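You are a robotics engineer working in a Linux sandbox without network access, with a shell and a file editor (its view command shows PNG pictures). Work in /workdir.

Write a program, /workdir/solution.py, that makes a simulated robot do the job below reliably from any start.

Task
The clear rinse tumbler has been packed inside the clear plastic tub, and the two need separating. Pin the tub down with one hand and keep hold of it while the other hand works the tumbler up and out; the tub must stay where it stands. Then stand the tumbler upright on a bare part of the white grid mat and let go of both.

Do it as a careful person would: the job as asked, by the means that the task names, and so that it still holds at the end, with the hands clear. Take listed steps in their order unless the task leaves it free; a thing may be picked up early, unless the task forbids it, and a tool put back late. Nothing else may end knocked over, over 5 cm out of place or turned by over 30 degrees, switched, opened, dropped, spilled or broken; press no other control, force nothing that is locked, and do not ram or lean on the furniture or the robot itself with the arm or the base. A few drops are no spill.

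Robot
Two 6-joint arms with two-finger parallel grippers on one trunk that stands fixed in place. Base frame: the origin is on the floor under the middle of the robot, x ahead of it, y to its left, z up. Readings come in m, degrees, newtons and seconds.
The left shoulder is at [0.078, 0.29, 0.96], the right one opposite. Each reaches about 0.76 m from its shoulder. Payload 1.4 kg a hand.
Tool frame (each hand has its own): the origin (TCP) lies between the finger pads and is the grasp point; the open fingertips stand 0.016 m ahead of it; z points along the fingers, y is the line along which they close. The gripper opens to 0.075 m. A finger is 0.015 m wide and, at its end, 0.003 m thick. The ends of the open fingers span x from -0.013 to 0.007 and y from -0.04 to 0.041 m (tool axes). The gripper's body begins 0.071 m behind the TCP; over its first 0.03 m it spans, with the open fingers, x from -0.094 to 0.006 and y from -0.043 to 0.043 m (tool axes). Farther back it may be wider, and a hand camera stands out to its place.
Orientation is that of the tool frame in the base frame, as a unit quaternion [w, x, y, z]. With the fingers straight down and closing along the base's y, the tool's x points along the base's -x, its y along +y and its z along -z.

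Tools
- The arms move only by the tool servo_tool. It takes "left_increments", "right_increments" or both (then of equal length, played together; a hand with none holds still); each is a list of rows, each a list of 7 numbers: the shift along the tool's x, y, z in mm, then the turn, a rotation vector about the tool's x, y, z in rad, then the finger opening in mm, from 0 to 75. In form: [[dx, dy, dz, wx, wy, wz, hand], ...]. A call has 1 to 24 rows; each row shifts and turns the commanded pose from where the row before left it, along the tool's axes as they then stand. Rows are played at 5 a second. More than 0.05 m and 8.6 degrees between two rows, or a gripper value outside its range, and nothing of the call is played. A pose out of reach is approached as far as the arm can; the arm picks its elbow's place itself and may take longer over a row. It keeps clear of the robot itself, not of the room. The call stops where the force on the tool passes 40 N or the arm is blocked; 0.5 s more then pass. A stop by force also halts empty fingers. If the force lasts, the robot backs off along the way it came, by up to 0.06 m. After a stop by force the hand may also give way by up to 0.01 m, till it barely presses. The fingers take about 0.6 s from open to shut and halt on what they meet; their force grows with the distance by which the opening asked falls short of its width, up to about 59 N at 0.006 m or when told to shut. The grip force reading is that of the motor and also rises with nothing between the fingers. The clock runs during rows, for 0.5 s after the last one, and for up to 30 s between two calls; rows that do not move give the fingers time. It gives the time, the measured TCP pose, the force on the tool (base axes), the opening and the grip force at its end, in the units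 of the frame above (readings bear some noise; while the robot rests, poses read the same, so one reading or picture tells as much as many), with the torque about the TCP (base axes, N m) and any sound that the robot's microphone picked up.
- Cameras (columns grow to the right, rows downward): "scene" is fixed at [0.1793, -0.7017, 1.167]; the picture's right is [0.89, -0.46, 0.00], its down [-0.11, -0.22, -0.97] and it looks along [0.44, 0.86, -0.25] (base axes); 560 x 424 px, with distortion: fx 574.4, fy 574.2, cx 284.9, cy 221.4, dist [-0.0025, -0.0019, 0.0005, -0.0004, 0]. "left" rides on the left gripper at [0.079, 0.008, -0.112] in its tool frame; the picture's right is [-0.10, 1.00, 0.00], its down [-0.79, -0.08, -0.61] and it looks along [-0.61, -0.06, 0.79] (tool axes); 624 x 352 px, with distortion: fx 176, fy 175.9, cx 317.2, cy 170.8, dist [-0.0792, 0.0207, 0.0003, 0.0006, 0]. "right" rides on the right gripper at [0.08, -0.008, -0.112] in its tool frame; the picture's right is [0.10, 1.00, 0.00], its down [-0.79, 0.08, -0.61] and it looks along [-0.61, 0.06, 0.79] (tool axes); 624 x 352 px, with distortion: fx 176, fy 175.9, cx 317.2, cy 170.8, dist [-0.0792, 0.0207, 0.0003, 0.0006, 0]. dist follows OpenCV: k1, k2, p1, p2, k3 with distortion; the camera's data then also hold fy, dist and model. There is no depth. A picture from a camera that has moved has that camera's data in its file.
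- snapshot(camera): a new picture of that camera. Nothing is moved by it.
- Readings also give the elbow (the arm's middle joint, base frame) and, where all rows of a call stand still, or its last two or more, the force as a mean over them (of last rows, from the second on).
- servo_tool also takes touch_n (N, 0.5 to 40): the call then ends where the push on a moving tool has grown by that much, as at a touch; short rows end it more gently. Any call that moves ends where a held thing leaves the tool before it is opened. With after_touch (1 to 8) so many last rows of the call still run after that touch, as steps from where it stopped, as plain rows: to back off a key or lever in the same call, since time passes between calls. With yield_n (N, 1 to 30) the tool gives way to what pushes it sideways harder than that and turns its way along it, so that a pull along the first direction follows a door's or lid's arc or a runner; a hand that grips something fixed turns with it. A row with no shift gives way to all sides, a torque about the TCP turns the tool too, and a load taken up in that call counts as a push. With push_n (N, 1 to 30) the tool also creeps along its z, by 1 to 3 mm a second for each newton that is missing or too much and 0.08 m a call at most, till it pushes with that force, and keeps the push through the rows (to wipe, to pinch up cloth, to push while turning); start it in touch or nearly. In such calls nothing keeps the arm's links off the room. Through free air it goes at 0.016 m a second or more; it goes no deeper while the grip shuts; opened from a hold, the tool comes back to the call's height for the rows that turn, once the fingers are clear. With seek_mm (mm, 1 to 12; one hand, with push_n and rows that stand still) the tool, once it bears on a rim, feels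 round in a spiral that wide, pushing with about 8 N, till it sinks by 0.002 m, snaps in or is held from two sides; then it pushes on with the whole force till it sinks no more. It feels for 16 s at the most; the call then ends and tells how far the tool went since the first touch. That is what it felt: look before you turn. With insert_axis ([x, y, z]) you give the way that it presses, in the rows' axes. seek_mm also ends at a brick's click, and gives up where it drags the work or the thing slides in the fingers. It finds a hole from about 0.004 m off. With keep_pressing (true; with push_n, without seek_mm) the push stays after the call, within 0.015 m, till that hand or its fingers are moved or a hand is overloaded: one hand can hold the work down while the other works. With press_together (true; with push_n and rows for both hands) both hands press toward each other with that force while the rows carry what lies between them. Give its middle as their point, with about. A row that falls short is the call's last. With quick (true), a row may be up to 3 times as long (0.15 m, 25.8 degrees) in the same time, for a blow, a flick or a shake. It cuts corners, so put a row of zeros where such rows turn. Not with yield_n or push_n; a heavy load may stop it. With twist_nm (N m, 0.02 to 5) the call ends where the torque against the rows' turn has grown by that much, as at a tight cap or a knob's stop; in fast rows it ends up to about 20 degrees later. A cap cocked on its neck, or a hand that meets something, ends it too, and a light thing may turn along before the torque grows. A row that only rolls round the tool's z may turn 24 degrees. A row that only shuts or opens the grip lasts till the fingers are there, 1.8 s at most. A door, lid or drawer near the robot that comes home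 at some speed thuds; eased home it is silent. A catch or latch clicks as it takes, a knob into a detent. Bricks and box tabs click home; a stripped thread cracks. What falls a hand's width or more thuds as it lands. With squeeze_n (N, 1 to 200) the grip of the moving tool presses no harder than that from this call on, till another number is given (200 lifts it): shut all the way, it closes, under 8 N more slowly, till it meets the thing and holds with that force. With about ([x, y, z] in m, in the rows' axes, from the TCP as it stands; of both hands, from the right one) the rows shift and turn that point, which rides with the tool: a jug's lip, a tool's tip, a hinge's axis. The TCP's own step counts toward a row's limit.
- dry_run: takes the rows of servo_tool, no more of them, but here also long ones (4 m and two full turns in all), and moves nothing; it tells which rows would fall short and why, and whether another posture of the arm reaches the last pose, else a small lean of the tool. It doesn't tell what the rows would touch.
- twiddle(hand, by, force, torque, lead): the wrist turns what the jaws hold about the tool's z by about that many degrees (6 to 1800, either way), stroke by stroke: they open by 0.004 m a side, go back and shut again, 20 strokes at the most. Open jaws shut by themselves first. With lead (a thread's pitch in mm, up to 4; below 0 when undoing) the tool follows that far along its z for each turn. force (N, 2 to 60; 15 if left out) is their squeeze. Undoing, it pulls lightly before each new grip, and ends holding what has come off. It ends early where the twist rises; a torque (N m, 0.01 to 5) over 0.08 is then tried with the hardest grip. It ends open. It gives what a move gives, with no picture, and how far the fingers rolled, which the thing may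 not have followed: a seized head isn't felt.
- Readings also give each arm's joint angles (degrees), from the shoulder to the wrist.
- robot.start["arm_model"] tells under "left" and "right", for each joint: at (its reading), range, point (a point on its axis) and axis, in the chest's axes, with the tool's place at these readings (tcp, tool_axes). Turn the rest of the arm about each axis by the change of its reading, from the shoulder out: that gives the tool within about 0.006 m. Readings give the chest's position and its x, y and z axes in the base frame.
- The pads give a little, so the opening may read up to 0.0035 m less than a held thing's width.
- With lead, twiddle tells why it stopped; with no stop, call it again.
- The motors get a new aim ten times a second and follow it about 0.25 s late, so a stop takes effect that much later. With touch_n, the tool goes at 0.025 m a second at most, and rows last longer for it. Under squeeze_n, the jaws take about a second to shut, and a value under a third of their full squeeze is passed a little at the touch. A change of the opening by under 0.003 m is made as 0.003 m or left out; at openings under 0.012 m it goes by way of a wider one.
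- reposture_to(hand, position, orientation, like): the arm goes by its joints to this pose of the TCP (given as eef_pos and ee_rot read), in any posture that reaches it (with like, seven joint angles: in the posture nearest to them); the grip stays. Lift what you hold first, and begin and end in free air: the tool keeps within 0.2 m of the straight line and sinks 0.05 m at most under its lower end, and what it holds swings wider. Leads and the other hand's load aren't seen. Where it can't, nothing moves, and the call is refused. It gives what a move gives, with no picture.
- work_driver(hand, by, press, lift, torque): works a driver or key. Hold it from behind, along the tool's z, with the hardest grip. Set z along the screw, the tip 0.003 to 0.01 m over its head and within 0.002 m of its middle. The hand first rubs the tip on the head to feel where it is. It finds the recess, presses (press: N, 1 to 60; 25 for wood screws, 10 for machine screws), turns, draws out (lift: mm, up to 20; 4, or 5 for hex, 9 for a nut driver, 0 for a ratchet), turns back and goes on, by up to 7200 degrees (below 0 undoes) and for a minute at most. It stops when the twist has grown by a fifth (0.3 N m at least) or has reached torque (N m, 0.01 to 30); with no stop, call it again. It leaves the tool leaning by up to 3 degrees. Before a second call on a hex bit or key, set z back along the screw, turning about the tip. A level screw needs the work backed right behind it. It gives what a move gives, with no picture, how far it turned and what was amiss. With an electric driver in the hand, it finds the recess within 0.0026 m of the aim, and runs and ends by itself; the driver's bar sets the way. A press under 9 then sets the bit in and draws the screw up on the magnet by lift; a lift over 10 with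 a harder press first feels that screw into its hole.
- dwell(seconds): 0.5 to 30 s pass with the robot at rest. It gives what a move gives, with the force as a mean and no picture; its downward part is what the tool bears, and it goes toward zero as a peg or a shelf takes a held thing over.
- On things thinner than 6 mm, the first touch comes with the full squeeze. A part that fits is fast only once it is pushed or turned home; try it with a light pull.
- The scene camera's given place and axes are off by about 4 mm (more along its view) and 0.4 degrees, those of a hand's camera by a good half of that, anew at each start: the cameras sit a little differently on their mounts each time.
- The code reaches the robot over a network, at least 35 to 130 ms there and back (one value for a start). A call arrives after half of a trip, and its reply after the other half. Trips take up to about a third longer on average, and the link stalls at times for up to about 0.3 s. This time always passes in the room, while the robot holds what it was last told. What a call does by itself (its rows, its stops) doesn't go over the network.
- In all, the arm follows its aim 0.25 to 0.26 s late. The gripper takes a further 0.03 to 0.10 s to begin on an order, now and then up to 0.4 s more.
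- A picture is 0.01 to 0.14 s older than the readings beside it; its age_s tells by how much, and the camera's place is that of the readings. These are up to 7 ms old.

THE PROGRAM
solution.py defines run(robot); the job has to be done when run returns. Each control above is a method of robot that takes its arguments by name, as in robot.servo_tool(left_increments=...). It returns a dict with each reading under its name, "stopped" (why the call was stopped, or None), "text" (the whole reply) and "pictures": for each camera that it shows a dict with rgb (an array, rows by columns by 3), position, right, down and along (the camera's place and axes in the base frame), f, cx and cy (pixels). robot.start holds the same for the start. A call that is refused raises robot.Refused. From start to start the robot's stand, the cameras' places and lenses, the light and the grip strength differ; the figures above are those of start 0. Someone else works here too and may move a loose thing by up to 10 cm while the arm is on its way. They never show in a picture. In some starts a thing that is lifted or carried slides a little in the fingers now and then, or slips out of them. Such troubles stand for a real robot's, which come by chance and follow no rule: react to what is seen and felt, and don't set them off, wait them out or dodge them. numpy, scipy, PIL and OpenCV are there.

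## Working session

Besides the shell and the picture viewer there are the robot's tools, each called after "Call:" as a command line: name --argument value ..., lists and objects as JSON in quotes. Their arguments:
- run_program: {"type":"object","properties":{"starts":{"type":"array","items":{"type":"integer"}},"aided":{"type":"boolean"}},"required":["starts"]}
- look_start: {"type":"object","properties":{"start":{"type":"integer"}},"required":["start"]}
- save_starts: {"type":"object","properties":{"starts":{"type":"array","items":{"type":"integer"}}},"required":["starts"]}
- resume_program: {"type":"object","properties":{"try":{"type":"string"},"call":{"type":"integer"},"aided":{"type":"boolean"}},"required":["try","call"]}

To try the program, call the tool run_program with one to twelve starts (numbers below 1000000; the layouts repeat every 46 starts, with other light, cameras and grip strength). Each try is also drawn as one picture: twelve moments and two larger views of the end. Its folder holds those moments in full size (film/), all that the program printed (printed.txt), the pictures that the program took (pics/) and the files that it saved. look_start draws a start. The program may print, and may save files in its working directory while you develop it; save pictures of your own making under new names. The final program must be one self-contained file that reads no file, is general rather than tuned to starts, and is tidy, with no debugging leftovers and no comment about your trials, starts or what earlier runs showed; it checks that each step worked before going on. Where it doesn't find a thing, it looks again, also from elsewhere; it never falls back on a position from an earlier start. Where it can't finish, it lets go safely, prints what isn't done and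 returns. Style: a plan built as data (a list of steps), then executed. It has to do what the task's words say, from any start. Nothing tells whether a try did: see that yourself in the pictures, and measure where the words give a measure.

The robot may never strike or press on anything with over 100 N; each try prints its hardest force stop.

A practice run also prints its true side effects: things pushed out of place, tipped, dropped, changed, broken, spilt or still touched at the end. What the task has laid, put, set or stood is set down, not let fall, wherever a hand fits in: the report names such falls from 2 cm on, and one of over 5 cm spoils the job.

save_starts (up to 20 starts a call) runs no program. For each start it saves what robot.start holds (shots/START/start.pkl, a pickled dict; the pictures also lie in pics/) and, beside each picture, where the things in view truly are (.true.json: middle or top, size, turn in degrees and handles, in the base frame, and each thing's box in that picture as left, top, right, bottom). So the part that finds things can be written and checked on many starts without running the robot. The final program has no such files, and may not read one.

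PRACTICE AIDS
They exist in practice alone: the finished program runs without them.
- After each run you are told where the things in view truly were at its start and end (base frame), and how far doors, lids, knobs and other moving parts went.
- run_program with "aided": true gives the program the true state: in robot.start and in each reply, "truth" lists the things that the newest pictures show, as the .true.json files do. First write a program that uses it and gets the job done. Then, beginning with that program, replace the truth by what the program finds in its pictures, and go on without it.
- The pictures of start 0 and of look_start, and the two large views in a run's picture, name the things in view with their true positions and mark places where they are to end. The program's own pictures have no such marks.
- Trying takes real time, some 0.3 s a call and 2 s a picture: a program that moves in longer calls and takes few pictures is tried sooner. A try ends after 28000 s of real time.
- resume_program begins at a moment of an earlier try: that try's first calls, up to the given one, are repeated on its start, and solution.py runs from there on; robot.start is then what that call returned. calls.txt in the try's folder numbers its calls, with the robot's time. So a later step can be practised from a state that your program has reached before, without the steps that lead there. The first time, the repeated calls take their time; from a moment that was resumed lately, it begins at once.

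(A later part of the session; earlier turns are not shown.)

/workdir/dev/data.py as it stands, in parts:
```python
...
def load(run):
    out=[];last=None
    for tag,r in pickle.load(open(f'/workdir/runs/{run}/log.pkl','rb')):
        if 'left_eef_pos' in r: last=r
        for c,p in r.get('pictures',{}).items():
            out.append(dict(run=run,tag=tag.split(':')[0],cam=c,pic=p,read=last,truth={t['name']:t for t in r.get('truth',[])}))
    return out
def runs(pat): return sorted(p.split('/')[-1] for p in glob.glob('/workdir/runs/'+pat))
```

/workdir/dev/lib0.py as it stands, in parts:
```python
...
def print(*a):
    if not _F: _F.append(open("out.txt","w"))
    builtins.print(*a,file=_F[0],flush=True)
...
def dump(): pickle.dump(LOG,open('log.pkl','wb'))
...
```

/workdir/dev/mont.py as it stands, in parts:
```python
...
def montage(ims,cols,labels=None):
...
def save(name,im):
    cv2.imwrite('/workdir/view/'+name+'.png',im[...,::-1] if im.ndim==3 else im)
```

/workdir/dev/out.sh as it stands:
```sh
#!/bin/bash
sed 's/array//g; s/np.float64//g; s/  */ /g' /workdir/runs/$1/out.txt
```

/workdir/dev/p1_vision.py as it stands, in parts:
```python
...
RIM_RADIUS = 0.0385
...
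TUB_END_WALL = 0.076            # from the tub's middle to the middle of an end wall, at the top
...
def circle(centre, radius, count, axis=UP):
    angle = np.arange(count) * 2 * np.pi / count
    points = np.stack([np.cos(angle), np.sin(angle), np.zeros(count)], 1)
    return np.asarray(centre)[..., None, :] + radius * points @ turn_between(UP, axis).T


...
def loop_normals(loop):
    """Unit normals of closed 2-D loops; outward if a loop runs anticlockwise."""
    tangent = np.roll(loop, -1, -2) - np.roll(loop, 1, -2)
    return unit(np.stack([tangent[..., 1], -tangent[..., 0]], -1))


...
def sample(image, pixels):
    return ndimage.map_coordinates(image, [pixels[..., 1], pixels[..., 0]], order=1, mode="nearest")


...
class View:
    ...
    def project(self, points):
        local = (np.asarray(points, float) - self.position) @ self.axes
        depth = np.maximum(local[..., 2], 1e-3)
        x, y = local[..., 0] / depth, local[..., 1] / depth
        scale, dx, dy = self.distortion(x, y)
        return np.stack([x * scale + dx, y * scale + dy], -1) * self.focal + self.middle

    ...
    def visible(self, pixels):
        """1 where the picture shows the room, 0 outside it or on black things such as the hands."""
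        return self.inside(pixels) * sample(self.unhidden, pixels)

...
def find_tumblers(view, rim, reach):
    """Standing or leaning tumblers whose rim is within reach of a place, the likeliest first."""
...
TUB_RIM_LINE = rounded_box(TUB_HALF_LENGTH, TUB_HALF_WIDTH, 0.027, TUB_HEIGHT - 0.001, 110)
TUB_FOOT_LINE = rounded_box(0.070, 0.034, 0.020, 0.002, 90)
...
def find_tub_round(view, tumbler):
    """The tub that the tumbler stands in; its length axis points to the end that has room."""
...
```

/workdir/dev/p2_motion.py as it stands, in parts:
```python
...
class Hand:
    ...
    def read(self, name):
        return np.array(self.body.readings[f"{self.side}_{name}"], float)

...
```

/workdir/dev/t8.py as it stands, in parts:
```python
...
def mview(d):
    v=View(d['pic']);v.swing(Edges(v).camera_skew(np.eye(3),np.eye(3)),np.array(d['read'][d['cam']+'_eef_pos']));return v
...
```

View /workdir/view/m.png

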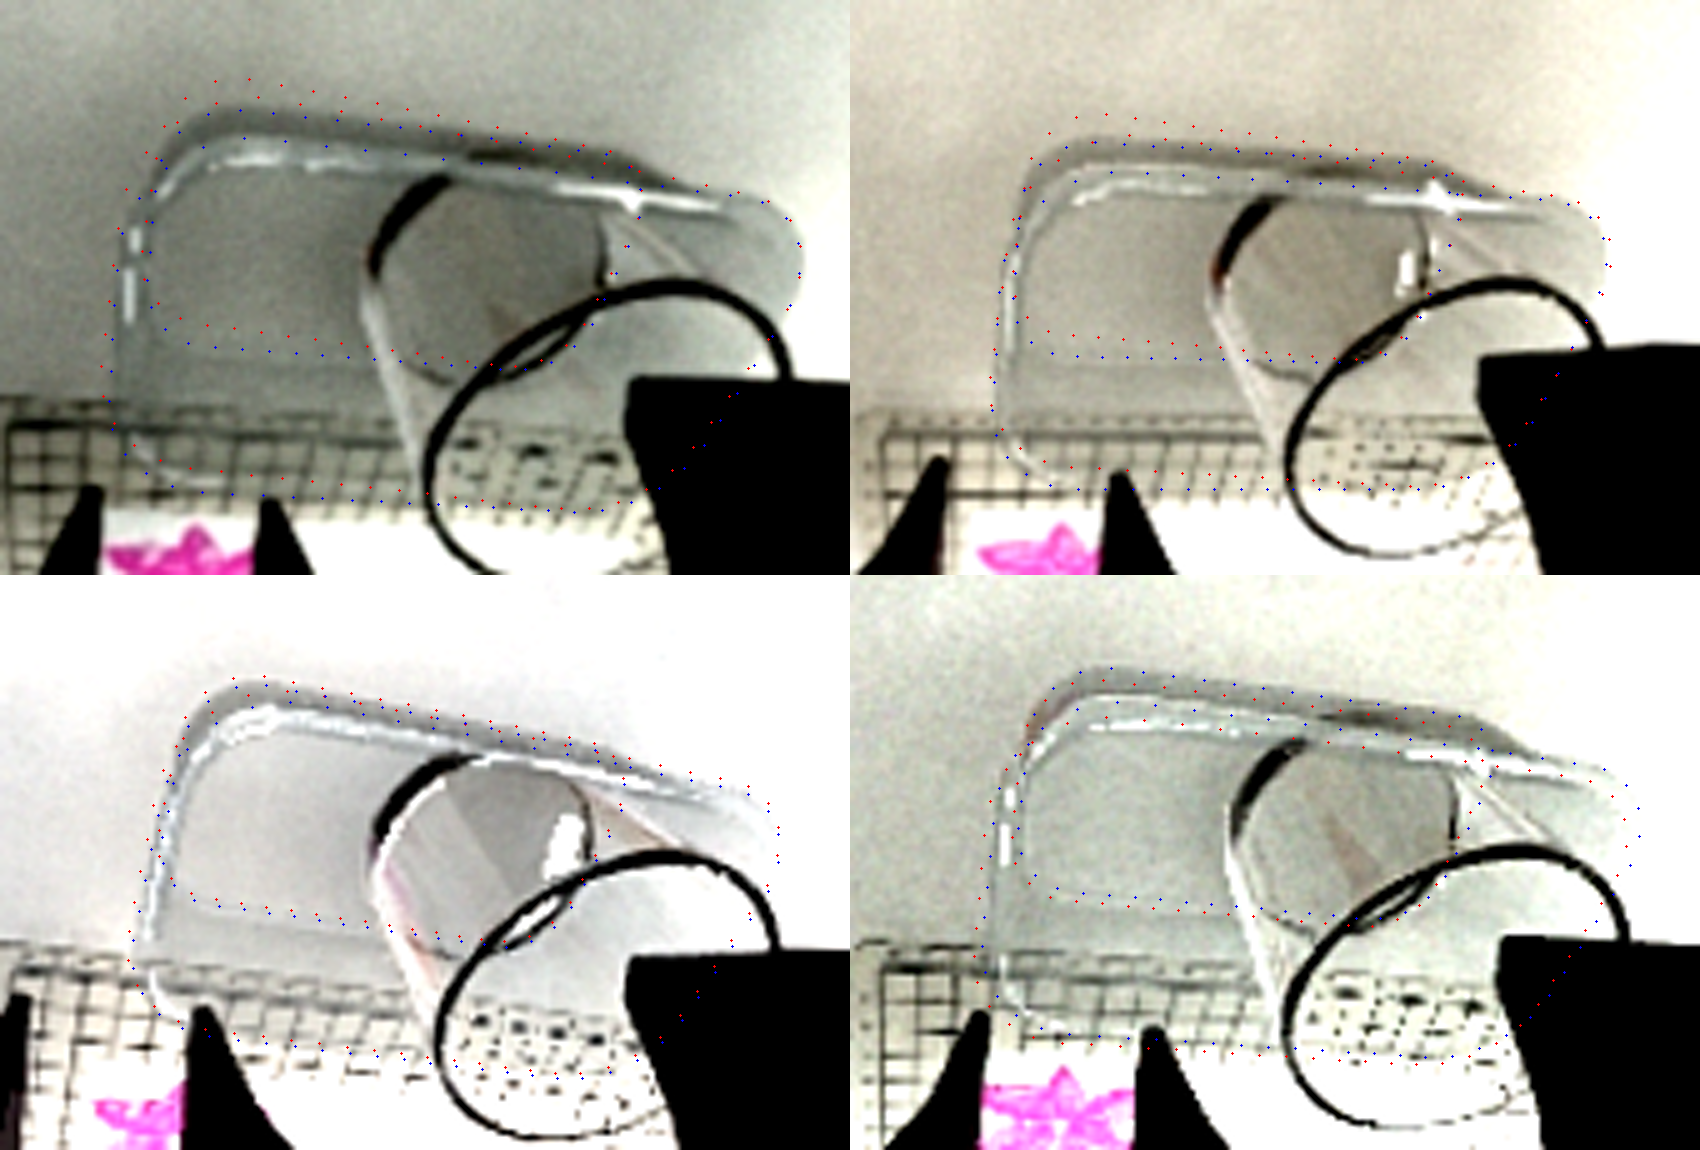

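```bash
cd /workdir/dev; cat > t27.py <<'EOF'
import sys;sys.path.insert(0,'/workdir/dev')
from t8 import *
from multiprocessing import Pool
import os,pickle
def prep(run):
    o=[];seen=set()
    for d in load(run):
        key=d['tag'][:8]
        if key in('find the','reach fo','pin the ') and d['cam']!='scene':
            k=(key,key in seen)
            if key in seen and key!='reach fo':continue
            if k in seen:continue
            seen.add(key);seen.add(k)
            v=mview(d);fs=find_tumblers(v,np.array([0.445,0,0.857]),0.15)
            if fs:o.append((run,key+('2' if k[1] else ''),v,fs[0]))
        if key=='take hol':break
    return o
if not os.path.exists('ctub.pkl'):
    with Pool(2) as P:C=sum(P.map(prep,runs('020*')+runs('025*')+runs('026*')+runs('027*')),[])
    pickle.dump(C,open('ctub.pkl','wb'))
C=pickle.load(open('ctub.pkl','rb'))
def make(sil,grad,scale=0.05):
    def tub_scores(view, tone, poses, z, half_step):
        total = count = 0
        cos, sin = np.cos(poses[:, 2:]), np.sin(poses[:, 2:])
        for line in (TUB_RIM_LINE, TUB_FOOT_LINE):
            x = poses[:, :1] + cos * line[:, 0] - sin * line[:, 1]
            y = poses[:, 1:2] + sin * line[:, 0] + cos * line[:, 1]
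            points = np.stack([x, y, np.full_like(x, z + line[0, 2])], -1)
            pixels = view.project(points)
            outward = -loop_normals(pixels)
            out=sample(tone, pixels + half_step * outward)
            step = out - sample(tone, pixels - half_step * outward)
            if grad: step=step-grad*np.maximum(sample(tone, pixels + 3*half_step * outward)-out,0)
            weight = view.visible(pixels)
            sight=view.position-points
            facing=(loop_normals(points[..., :2]) * sight[..., :2]).sum(-1)
            if sil:
                f=facing-0.19*sight[...,2]
                weight*= (f>0) if line is TUB_FOOT_LINE else (f<0)
            elif line is TUB_FOOT_LINE: weight *= facing > 0.02
            total = total + (np.tanh(step / scale) * weight).sum(1)
            count = count + weight.sum(1)
        return total / np.maximum(count, 70 if sil else 100)
    return tub_scores
def ev(a):
    V.tub_scores=make(*a);R={}
    for run,key,v,f in C:
        tb=find_tub_round(v,f);end=tb.foot+TUB_END_WALL*tb.length_axis-f.rim
        R.setdefault(key,[]).append([np.degrees(np.arctan2(tb.length_axis[0],-tb.length_axis[1])),end[0]*1000,end[1]*1000+101,tb.score*100])
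    s=str(a)
    for k,r in R.items():
        r=np.array(r);s+=f"\n  {k:9s} n{len(r)} mean{r.mean(0)} sd{r.std(0)} min{r.min(0)} max{r.max(0)}"
    return s
if __name__=='__main__':
    with Pool(2) as P:print('\n'.join(P.map(ev,eval(sys.argv[1]))))
EOF
time python t27.py "[(0,0),(1,0),(0,1),(1,1),(1,0,0.1),(1,1,0.1)]"
```

```text
(0, 0)
  find the  n30 mean[  1.2   0.6   1.4  77. ] sd[ 1.4  1.7  0.7  5.1] min[-5.2 -4.  -0.4 59.3] max[  2.7   5.    2.8  81.6]
  reach fo  n30 mean[  1.3   1.5   0.6  75.7] sd[ 0.5  0.9  0.5  4.1] min[ 0.2 -0.1 -0.5 61.6] max[  2.4   3.2   1.5  81.2]
  reach fo2 n29 mean[ 1.2  1.9 -0.  64.6] sd[ 0.5  1.6  0.6  4.6] min[ 0.  -0.9 -2.2 56.6] max[  2.2   5.9   1.   75.1]
  pin the   n29 mean[-0.8 -3.  -1.2 71.4] sd[ 1.3  3.   0.5  6.8] min[ -4.4 -11.1  -2.   58.3] max[  0.7   3.2   0.   85. ]
(1, 0)
  find the  n30 mean[  1.    1.6   0.1  92.6] sd[ 0.9  1.6  0.8  2.9] min[-1.1 -1.5 -2.2 84.9] max[  2.9   5.7   1.3  96.2]
  reach fo  n30 mean[  0.5   2.    0.4  87. ] sd[ 0.9  1.2  0.5  2.5] min[-1.2 -0.  -0.7 80.3] max[  2.2   5.1   1.3  91.2]
  reach fo2 n29 mean[ 0.8  2.5 -0.3 87. ] sd[ 0.6  1.2  0.6  3.3] min[-1.1 -0.8 -2.4 77.6] max[  2.3   4.4   0.8  91.8]
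  pin the   n29 mean[  6.4   0.2   7.4  75.5] sd[ 32.5   2.5  39.7   7.9] min[-3.6 -5.5 -1.7 60.4] max[ 178.     5.3  217.2   93.4]
(0, 1)
  find the  n30 mean[ 0.5 -0.4  0.9 56.8] sd[ 1.1  1.   0.5  9.2] min[-4.9 -3.4 -1.2 34.7] max[  1.8   1.7   1.8  67.6]
  reach fo  n30 mean[  0.9   1.    0.4  55.2] sd[ 0.4  0.7  0.4  8.6] min[ 0.  -0.2 -0.5 36.3] max[  1.8   3.    1.   67.9]
  reach fo2 n29 mean[ 0.5  1.  -0.2 42.2] sd[ 0.6  1.2  1.3  6.1] min[-0.3 -1.  -6.7 30.1] max[  2.4   3.6   0.8  58.3]
  pin the   n29 mean[ 15.8   4.   20.4  47. ] sd[ 46.7  16.9  62.5  16. ] min[ -4.6 -11.1  -1.7  18.3] max[ 157.3   59.2  208.2   69.8]
(1, 1)
  find the  n30 mean[  0.7   1.1   0.2  80.4] sd[  0.6   0.9   0.6  10.2] min[-0.9 -0.7 -1.7 50.1] max[  1.8   3.7   1.5  91. ]
  reach fo  n30 mean[  0.4   1.8   0.3  72.4] sd[ 0.7  1.   0.5  9.7] min[-1.2  0.4 -0.7 48.7] max[  2.    4.2   1.3  85.2]
  reach fo2 n29 mean[ 1.   2.1 -0.3 71.6] sd[ 0.4  0.9  1.3  5. ] min[ 0.4  0.4 -6.9 57.2] max[  2.2   3.8   0.8  80.5]
  pin the   n29 mean[ 30.7   1.5  37.2  57.3] sd[ 65.8   4.   81.5  15.6] min[-1.3 -3.8 -1.2 30.3] max[ 177.3   12.6  216.6   87.9]
(1, 0, 0.1)
  find the  n30 mean[  0.9   1.5   0.1  79.2] sd[ 0.6  1.3  0.6  5.1] min[-0.2 -0.5 -1.9 66.7] max[  2.1   6.8   1.1  84.9]
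  reach fo  n30 mean[  0.6   2.    0.2  71.2] sd[ 0.7  1.2  0.4  3.4] min[-0.5  0.4 -1.  63.7] max[  2.2   5.2   1.   77.5]
  reach fo2 n29 mean[ 0.8  2.2 -0.3 70.2] sd[ 0.3  0.9  0.4  4.2] min[ 0.1  0.6 -1.7 59.5] max[  1.6   4.2   0.3  77. ]
  pin the   n29 mean[ 12.4   0.6  15.   59.6] sd[ 44.5   3.   54.9   8.6] min[-3.6 -4.4 -1.5 45.2] max[ 176.     9.7  217.1   80.9]
(1, 1, 0.1)
  find the  n30 mean[  0.7   1.    0.2  63.9] sd[  0.5   0.9   0.5  10.9] min[-1.1 -0.8 -1.5 34.8] max[  1.6   3.2   1.5  77.2]
  reach fo  n30 mean[  0.4   1.7   0.2  56.2] sd[  0.6   1.    0.4  10.7] min[-1.2  0.1 -0.7 32.7] max[  1.5   3.9   1.   70.1]
  reach fo2 n29 mean[ 0.8  1.9 -0.4 53.5] sd[ 0.4  0.9  1.3  6. ] min[ 0.2  0.3 -7.2 41.8] max[  2.2   3.7   0.5  63.4]
  pin the   n29 mean[ 46.5   6.   72.7  41.7] sd[  88.5   17.1  100.8   13.9] min[-179.    -4.    -1.2   20.5] max[ 179.8   84.3  216.4   73.2]
real	1m24.115s
user	2m37.102s
sys	0m2.931s
```

```bash
cd /workdir; grep -h "^   low" runs/02[0-7]_*/out.txt | sed 's/.*\[//; s/\]//' | python -c "
import sys,numpy as np
a=np.array([[float(x) for x in l.split()] for l in sys.stdin]);a=a[np.abs(a).max(1)<15];print(len(a),a.mean(0),a.std(0))"
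dev/out.sh 027_start138 | sed -n '/STEP reach/,/STEP draw/p' | cut -c1-210
```

```text
33 [-0.25757576 -0.32121212 -1.00606061] [0.67600892 0.82893052 0.84421001]
STEP reach for the tumbler
 #7 11.3 r move [ 0.4756 -0.1936 0.9008] e[-0.1 -1.2 -0.5] [-0.3 -0.1 -0.2] F[-5.8, 0.0, -0.6] w0.0259 g0.1 bru[0.495, -0.005, 0.811] y90.0 t0 box[0.495, -0.03, 0.79] y90.0 t0
 #8 13.7 l move [0.503 0.0427 0.9465] e[0.8 0.3 9.2] [-0.8 -1. -0.2] F[-4.8, 3.4, -3.2] w0.0259 g0.0 bru[0.495, -0.005, 0.811] y90.0 t0 box[0.495, -0.03, 0.79] y90.0 t0
 look left skew [-2.5 -3.9 0.8]
 sight [ 0.5076 -0. 0.8568] [-0. -0.] 0.92 [ 0.5074 -0.024 0.7598] [ 0.013 -1. ] 0.73
 tilt 32.0
 #10 15.7 l move [0.5024 0.0385 0.8871] e[-1.4 1.7 -4.7] [ 0.1 0. -0.1] F[-2.9, 3.0, -2.8] w0.0259 g0.0 bru[0.495, -0.005, 0.811] y90.0 t0 box[0.495, -0.03, 0.79] y90.0 t0
 look left skew [-1.9 -2.6 0.9]
 low [ 0.5078 -0.0005 0.8592] [-0. 0.] -0.01 [ 0.2 -0.5 2.5]
TROUBLE reach for the tumbler the tumbler is no longer where it was seen
 #12 17.2 l open [0.5038 0.0376 0.8891] F[-2.9, 2.5, -2.9] w0.0259 g0.0 bru[0.495, -0.005, 0.811] y90.0 t0 box[0.495, -0.03, 0.79] y90.0 t0
 #13 19.2 l move [0.5067 0.0362 0.9324] e[ 2.9 -1.4 3.3] [-0.5 -0.5 0.4] F[0.2, 0.4, -1.9] w0.0259 g0.0 bru[0.495, -0.005, 0.811] y90.0 t0 box[0.495, -0.03, 0.79] y90.0 t0
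 #14 20.8 l move [0.4718 0.0397 0.9918] e[ 1.7 1.1 -0.2] [ 0. -0.1 -0.5] F[-1.7, 1.6, -3.0] w0.0259 g0.0 bru[0.495, -0.005, 0.811] y90.0 t0 box[0.495, -0.03, 0.79] y90.0 t0
 #15 22.1 r open [ 0.4761 -0.1937 0.9009] F[-4.2, -1.1, -0.5] w0.0259 g0.0 bru[0.495, -0.005, 0.811] y90.0 t0 box[0.495, -0.03, 0.79] y90.0 t0
 #16 24.1 r move [ 0.4756 -0.1933 0.9397] e[-0.5 0.4 -1.2] [ 0.1 -0. 0.3] F[-2.5, 0.3, -0.9] w0.0259 g0.1 bru[0.495, -0.005, 0.811] y90.0 t0 box[0.495, -0.03, 0.79] y90.0 t0
 #17 25.6 r move [ 0.4696 -0.1965 1.009 ] e[3.3 1.8 0.1] [ 0.4 -1.7 -0.3] F[-6.9, -0.6, -4.6] w0.0259 g0.1 bru[0.495, -0.005, 0.811] y90.0 t0 box[0.495, -0.03, 0.79] y90.0 t0
STEP find the tumbler
 look left skew [-3.3 -4. 1. ]
 sight [0.5037 0.0052 0.8502] [-0. -0.] 0.95 [ 0.5022 -0.0185 0.7532] [ 0.015 -1. ] 0.75
STEP find a bare part of the mat
STEP reach for the tumbler
 #19 28.2 r move [ 0.4922 -0.1933 0.9035] e[-1.6 0.2 2.3] [-0.1 1.7 -0. ] F[-1.1, -0.2, 1.5] w0.0259 g0.0 bru[0.495, -0.005, 0.811] y90.0 t0 box[0.495, -0.03, 0.79] y90.0 t0
 #20 29.6 l move [0.4954 0.0389 0.9374] e[-4.4 -3.1 0.2] [0.2 0.4 0.3] F[-0.3, 0.1, 0.1] w0.0259 g0.1 bru[0.495, -0.005, 0.811] y90.0 t0 box[0.495, -0.03, 0.79] y90.0 t0
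 look left skew [-3.6 -4.6 0.6]
 sight [0.5047 0.0055 0.8514] [-0. 0.] 0.89 [ 0.5037 -0.0197 0.7544] [ 0.021 -1. ] 0.77
 tilt 32.0
 #22 31.6 l move [0.5023 0.0413 0.89 ] e[ 1.7 -0.9 3.6] [-0.2 -0.8 -0.2] F[-0.2, -0.2, 1.3] w0.0259 g0.0 bru[0.495, -0.005, 0.811] y90.0 t0 box[0.495, -0.03, 0.79] y90.0 t0
 look left skew [-3.5 -4.7 0.6]
 low [0.5042 0.0047 0.8503] [-0. -0.] 0.96 [-0.5 -0.8 -1.1]
 #24 33.8 l move [0.5002 0.0419 0.8495] e[0.1 0.5 0.2] [ 0.1 -0.2 0.2] F[-1.2, -1.5, 2.2] w0.0259 g0.0 bru[0.495, -0.005, 0.811] y90.0 t0 box[0.495, -0.03, 0.79] y90.0 t0
 #25 35.0 l move [0.4999 0.0433 0.8381] e[-0.2 1.9 0.8] [0.2 0.4 0.2] F[0.2, 0.1, 2.5] w0.0259 g0.1 bru[0.495, -0.005, 0.811] y90.0 t0 box[0.495, -0.03, 0.79] y90.0 t0
STEP pin the tub
 #26 36.7 r move [ 0.4958 -0.0967 0.9019] e[ 1.5 -1.9 -0.5] [-0.2 0.2 0.3] F[0.1, -0.7, -0.1] w0.0259 g0.1 bru[0.495, -0.005, 0.811] y90.0 t0 box[0.495, -0.03, 0.79] y90.0 t0
 look right skew [-0.8 2.2 2.3]
 sight [ 0.493 -0.0021 0.8618] [-0. -0.] 0.86 [ 0.4908 -0.0276 0.7648] [-0.032 -0.999] 0.65
 #28 38.5 r move [ 0.4751 -0.1024 0.9105] e[-1.3 -0.4 -2.4] [-0.3 0.4 0.1] F[6.3, 2.1, 1.6] w0.0259 g0.0 bru[0.495, -0.005, 0.811] y90.0 t0 box[0.495, -0.03, 0.79] y90.0 t0
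 look right skew [-1.1 2.3 2.1]
 sight [ 0.4943 -0.0034 0.8612] [-0. -0.] 0.82 [ 0.489 -0.03 0.7642] [-0.08 -0.997] 0.59
 views differ [-9.9 -8.1 10.8]
 #30 40.5 r move [ 0.47 -0.1015 0.8603] e[-1. 2.2 0.1] [ 0.4 0. -0.3] F[6.0, 2.2, 0.4] w0.0259 g0.0 bru[0.495, -0.005, 0.811] y90.0 t0 box[0.495, -0.03, 0.79] y90.0 t0
 #31 42.5 r move [ 0.4728 -0.1043 0.8266] e[ 1.8 -0.6 2.4] [-0.1 -0.8 0.1] F[-0.9, 0.4, 2.2] w0.0259 g0.4 bru[0.495, -0.005, 0.811] y90.0 t0 box[0.495, -0.03, 0.79] y90.0 t0
 #32 43.8 r move [ 0.4737 -0.1036 0.8148] e[2.7 0.1 2.6] [ 0.3 -0.9 -0. ] F[-1.0, -1.0, 2.0] w0.0259 g0.7 bru[0.495, -0.005, 0.812] y90.0 t0 box[0.495, -0.03, 0.79] y90.0 t0
 #33 44.8 r move [ 0.4728 -0.1025 0.8139] e[1.8 1.2 1.7] [ 0.2 -0.2 0. ] F[-4.7, -2.7, 1.0] w0.0259 g0.8 bru[0.495, -0.005, 0.812] y90.0 t0 box[0.495, -0.03, 0.79] y90.0 t0
 #34 46.1 r pinch [ 0.4773 -0.1002 0.8142] F[3.4, 0.7, 2.3] w0.0107 g41.1 bru[0.484, -0.006, 0.813] y98.0 t1 box[0.488, -0.031, 0.79] y98.0 t0
 #35 48.3 r move [ 0.4777 -0.1028 0.8109] e[ 0.4 -2.6 -3.3] [-1.2 -0.3 0.2] F[3.1, 2.3, 13.8] w0.0107 g41.8 bru[0.483, -0.002, 0.814] y98.0 t8 box[0.487, -0.031, 0.79] y98.0 t0
STEP take hold of the tumbler
 #36 49.6 l pinch [0.4973 0.0405 0.8385] F[-2.1, 1.6, 4.1] w0.0096 g38.4 bru[0.482, -0.006, 0.815] y100.0 t4 box[0.487, -0.032, 0.79] y99.0 t0
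 gap 63
 look left skew [-2.8 -4.6 1.1]
 held [0.4919 0.0062 0.8536] d [-7.6 4.7 3.7] lean [-0.4 3. ] was [ 0.4 -1.1] 0.48
STEP draw the tumbler out
```

```bash
cd /workdir/dev; cat > t28.py <<'EOF'
import sys;sys.path.insert(0,'/workdir/dev')
from t8 import *
np.set_printoptions(precision=4)
D=[d for d in load('027_start138') if d['tag'].startswith('reach')]
ims=[]
for d in D[:2]:
    v=mview(d);f=find_tumblers(v,np.array([0.5076,0,0.8568]),0.04)[0];print(f,d['pic'].get('age_s'))
    im=cv2.resize(v.rgb,None,fx=2,fy=2)
    for rim,col in((f.rim,(255,0,0)),(np.array([0.5076,0,0.8568]),(0,0,255))):
        for q in v.project(circle(rim,RIM_RADIUS,48)):cv2.circle(im,(int(q[0]*2),int(q[1]*2)),1,col,-1)
    ims.append(im[50:550,300:950])
save('m',montage(ims,2))
EOF
python t28.py; dev=1; ../dev/out.sh 027_start138 | sed -n '/STEP draw/,$p' | grep -v pull | tail -n +14 | cut -c1-210 | head -24;  ../dev/out.sh 027_start134 | sed -n '/STEP take/,$p' | grep -v -e pull -e down | grep -e held -e '#4[0-9]' | cut -c1-210 | head -14
```

```text
Tumbler(rim=array([ 0.5078,  0.    ,  0.8567]), axis=array([-0.0001, -0.    ,  1.    ]), score=0.9179380536079407) 0.026
Tumbler(rim=array([ 0.5133, -0.004 ,  0.8626]), axis=array([ 0., -0.,  1.]), score=0.8882502317428589) 0.021
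 #50 90.2 l move [0.4933 0.0367 0.8573] e[-4. -3.8 2.7] [-1. 0.8 -1.1] F[3.0, -2.5, -5.3] w0.0056 g58.5 bru[0.485, -0.011, 0.832] y112.0 t2 box[0.488, -0.035, 0.792] y100.0 t2
 #51 93.1 l move [0.4943 0.0364 0.8628] e[-3. -4.1 3.5] [-1.1 0.7 -0.9] F[2.2, -1.9, -4.9] w0.0056 g59.1 bru[0.486, -0.012, 0.838] y112.0 t2 box[0.489, -0.035, 0.792] y100.0 t1
 #52 94.7 l move [0.4947 0.041 0.8894] e[-2.6 0.5 0.9] [ 0.1 0.6 -0.1] F[-0.7, 0.8, -4.7] w0.0056 g59.4 bru[0.487, -0.007, 0.863] y113.0 t1 box[0.489, -0.035, 0.792] y99.0 t1
 #53 96.2 l move [0.4972 0.0402 0.9112] e[-0.1 -0.3 -4.3] [ 0.1 0.7 -0.1] F[-1.9, 0.5, -6.1] w0.0056 g59.2 bru[0.49, -0.008, 0.885] y113.0 t1 box[0.489, -0.035, 0.792] y99.0 t1
 gap 99
 look left skew [-3.3 -4.4 0.8]
 held [0.4878 0.0132 0.8609] d [ -3.7 8.9 -35.7] lean [ 3.9 -11.3] was [0.4 3.3] 0.26
STEP carry it to the mat
 #55 98.4 l move [0.4982 0.0363 0.9475] e[1.8 2.3 3.5] [-0.3 -0.6 0.3] F[-5.0, 4.6, -4.3] w0.0056 g58.3 bru[0.492, -0.008, 0.918] y114.0 t2 box[0.489, -0.035, 0.792] y99.0 t1
 look left skew [-0.3 -6.1 2.8]
 held [0.4972 0.0122 0.8893] d [ 2.4 10.3 -39.8] lean [ -0.7 -16.5] was [-2.2 -2.7] 0.3
 #57 101.8 l move [0.499 0.0774 0.9726] e[-1. -1.2 -3.5] [ 0.8 0.7 -0.2] F[5.6, -1.8, -1.6] w0.0056 g58.9 bru[0.493, 0.026, 0.958] y114.0 t13 box[0.489, -0.035, 0.791] y99.0 t1
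 look left skew [-2.2 -4.8 0.3]
 held [0.4966 0.0341 0.9206] d [ 2.9 -2.9 -3.9] lean [1.7 1.2] was [1.9 0.9] 0.25
 #59 103.8 l move [0.5457 0.1286 0.9788] e[-1.2 0.6 2.7] [-0. -0.5 0.2] F[7.0, -2.2, 0.3] w0.0056 g58.9 bru[0.541, 0.08, 0.964] y114.0 t12 box[0.489, -0.035, 0.791] y99.0 t1
 look left skew [-1.2 -8.6 0.9]
 held [0.5572 0.0715 0.9119] d [ 10.8 -18.2 -17.4] lean [-10.1 4.5] was [-4.4 -1. ] 0.39
 room 0.015 0.7604 [0.647 0.175 0.7604]
TROUBLE carry it to the mat the left hand cannot reach [0.574 0.116 0.999]
STEP carry it to the mat
TROUBLE carry it to the mat the left hand cannot reach [0.574 0.116 0.999]
STEP carry it to the mat
TROUBLE carry it to the mat the left hand cannot reach [0.574 0.116 0.999]
STEP carry it to the mat
 held [ 0.4247 -0.0037 0.8544] d [-6.7 2.6 1.7] lean [ 2.6 -1.3] was [ 1.8 -2.5] 0.4
 held [0.418 0.0019 0.8611] d [ -4.3 3.6 -35.7] lean [ 6.5 -8.7] was [ 3.1 -2. ] 0.24
 #41 79.9 l move [0.4227 0.0359 0.9478] e[-1.4 1.3 -1.1] [0.4 0.3 0.2] F[4.0, -2.6, -3.3] w0.005 g55.6 bru[0.42, -0.004, 0.92] y118.0 t4 box[0.435, -0.035, 0.791] y105.0 t1
 held [0.4133 0.0046 0.8948] d [ -2.9 1.9 -36.1] lean [ 5. -5.7] was [-0.1 0.1] 0.25
 #43 83.0 l move [0.5148 0.1125 0.9531] e[ 0.7 -1.4 4.2] [-0.4 -0.4 -0.1] F[-9.1, 3.3, -5.3] w0.005 g54.7 bru[0.512, 0.072, 0.926] y118.0 t4 box[0.435, -0.035, 0.791] y105.0 t1
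 held [0.5042 0.0887 0.9042] d [ -3.9 9.4 -31.9] lean [-2.9 -4.5] was [-0.2 -0.1] 0.16
 #45 86.1 l move [0.5704 0.2029 0.9504] e[ 0.6 -0.7 1.5] [ 0. -0.5 0.2] F[-5.9, 0.7, -3.5] w0.005 g55.1 bru[0.568, 0.163, 0.923] y118.0 t4 box[0.435, -0.035, 0.791] y105.0 t1
 #46 87.7 l move [0.57 0.2037 0.9023] e[0.3 0. 1.6] [-0.1 -0.1 -0.1] F[0.4, -0.3, -1.0] w0.005 g54.1 bru[0.567, 0.164, 0.875] y118.0 t4 box[0.435, -0.035, 0.791] y105.0 t1
 held [0.5634 0.1773 0.8522] d [ 0.1 6.8 -33.2] lean [ 0.5 -6.7] was [-0.5 0.2] 0.25
 #48 90.1 l move [0.5695 0.2033 0.883 ] e[-0.4 -0.3 -0.8] [-0.1 0.1 -0.1] F[0.0, -0.6, -0.7] w0.005 g55.0 bru[0.567, 0.164, 0.856] y118.0 t3 box[0.435, -0.035, 0.791] y105.0 t1
 #49 92.5 l move [0.5699 0.2035 0.8646] e[-0. -0.1 0.8] [ 0.2 -0.1 0.1] F[-0.5, 0.3, -0.8] w0.005 g55.2 bru[0.567, 0.165, 0.837] y118.0 t3 box[0.435, -0.035, 0.791] y105.0 t1
 held [0.5644 0.1756 0.8897] d [ 2.7 4.1 -37.4] lean [ 2.2 -6.7] was [ 1.1 -0.2] 0.23
 held [0.5074 0.0792 0.9367] d [-0.4 -2. 4.9] lean [ 1.7 -1.3] was [0. 0.1] 0.18
 held [0.5621 0.1767 0.8523] d [ 0.5 6.5 -33.8] lean [ 0.2 -7.3] was [-0.5 -0.1] 0.29
```

View /workdir/view/m.png

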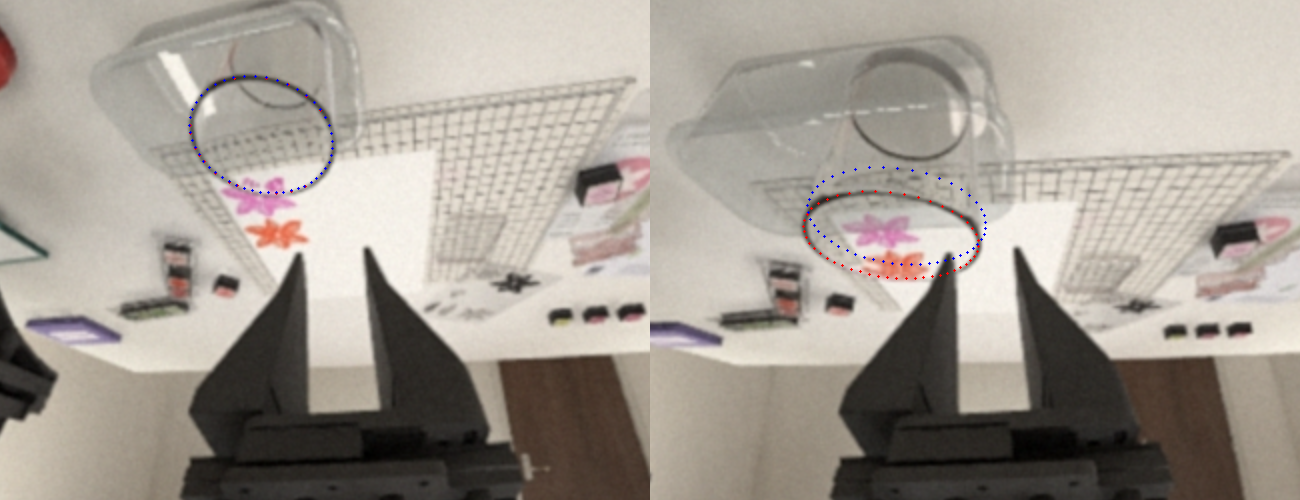

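```bash
cd /workdir; for d in runs/02[067]_*; do echo -n "$(basename $d) "; dev/out.sh $(basename $d) | python -c "
import sys,re
L=sys.stdin.read().splitlines()
num=lambda l,i=0:[float(x) for x in re.findall(r'\[(.*?)\]',l)[i].replace(',',' ').split()]
try:
  i=[k for k,l in enumerate(L) if 'l pinch' in l][0]
  j=[k for k,l in enumerate(L[:i]) if l.startswith(' low')][-1]
  s=[l for l in L[j:i] if ' l move' in l][-1]
  tr=lambda l:eval(re.search(r'bru(\[.*?\])',l)[1])
  rim=num(L[j]);p=num(s);d=(tr(L[i-1] if 'bru' in L[i-1] else L[i-2])[0]-tr(s)[0])*1000;e=(tr(L[i])[0]-tr(L[i-2])[0])*1000
  print('tcp-rim x %.1f z %.1f'%((p[0]-rim[0])*1000,(p[2]-rim[2])*1000),'moved before %.0f'%d,'at pinch %.0f'%e,re.search(r' w([\d.]+)',L[i])[1])
except Exception as x: print('-')
"; done | grep -v -- '-$'
```

```text
020_start116 tcp-rim x -4.2 z -14.7 moved before 0 at pinch 1 0.0056
020_start117 tcp-rim x -3.7 z -14.6 moved before 0 at pinch 0 0.0053
020_start118 tcp-rim x -3.2 z -12.3 moved before 0 at pinch 1 0.0056
020_start120 tcp-rim x -3.4 z -14.9 moved before 0 at pinch 0 0.0056
020_start121 tcp-rim x -3.0 z -10.9 moved before 0 at pinch 0 0.005
026_start125 tcp-rim x -4.4 z -15.2 moved before 0 at pinch 0 0.006
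026_start127 tcp-rim x -3.6 z -11.0 moved before 15 at pinch 1 0.0062
026_start128 tcp-rim x -2.8 z -12.3 moved before 2 at pinch 4 0.0055
026_start129 tcp-rim x -4.0 z -13.7 moved before 0 at pinch 1 0.006
026_start130 tcp-rim x -4.1 z -13.1 moved before 6 at pinch 4 0.0068
026_start131 tcp-rim x -2.2 z -14.4 moved before 5 at pinch 5 0.0053
026_start132 tcp-rim x -3.5 z -12.8 moved before 0 at pinch 1 0.0059
026_start133 tcp-rim x -4.7 z -14.6 moved before 0 at pinch 4 0.0054
027_start130 tcp-rim x -4.2 z -12.2 moved before 1 at pinch 4 0.0055
027_start131 tcp-rim x -3.7 z -11.6 moved before 0 at pinch 3 0.0056
027_start132 tcp-rim x -4.9 z -12.2 moved before -13 at pinch -2 0.0077
027_start134 tcp-rim x -4.6 z -12.3 moved before -20 at pinch -5 0.0087
027_start135 tcp-rim x -4.9 z -12.9 moved before -7 at pinch -3 0.0066
027_start136 tcp-rim x -4.4 z -12.1 moved before -3 at pinch 0 0.0057
027_start137 tcp-rim x -5.5 z -11.9 moved before -21 at pinch -3 0.0078
027_start138 tcp-rim x -4.3 z -12.2 moved before -12 at pinch -1 0.0096
```

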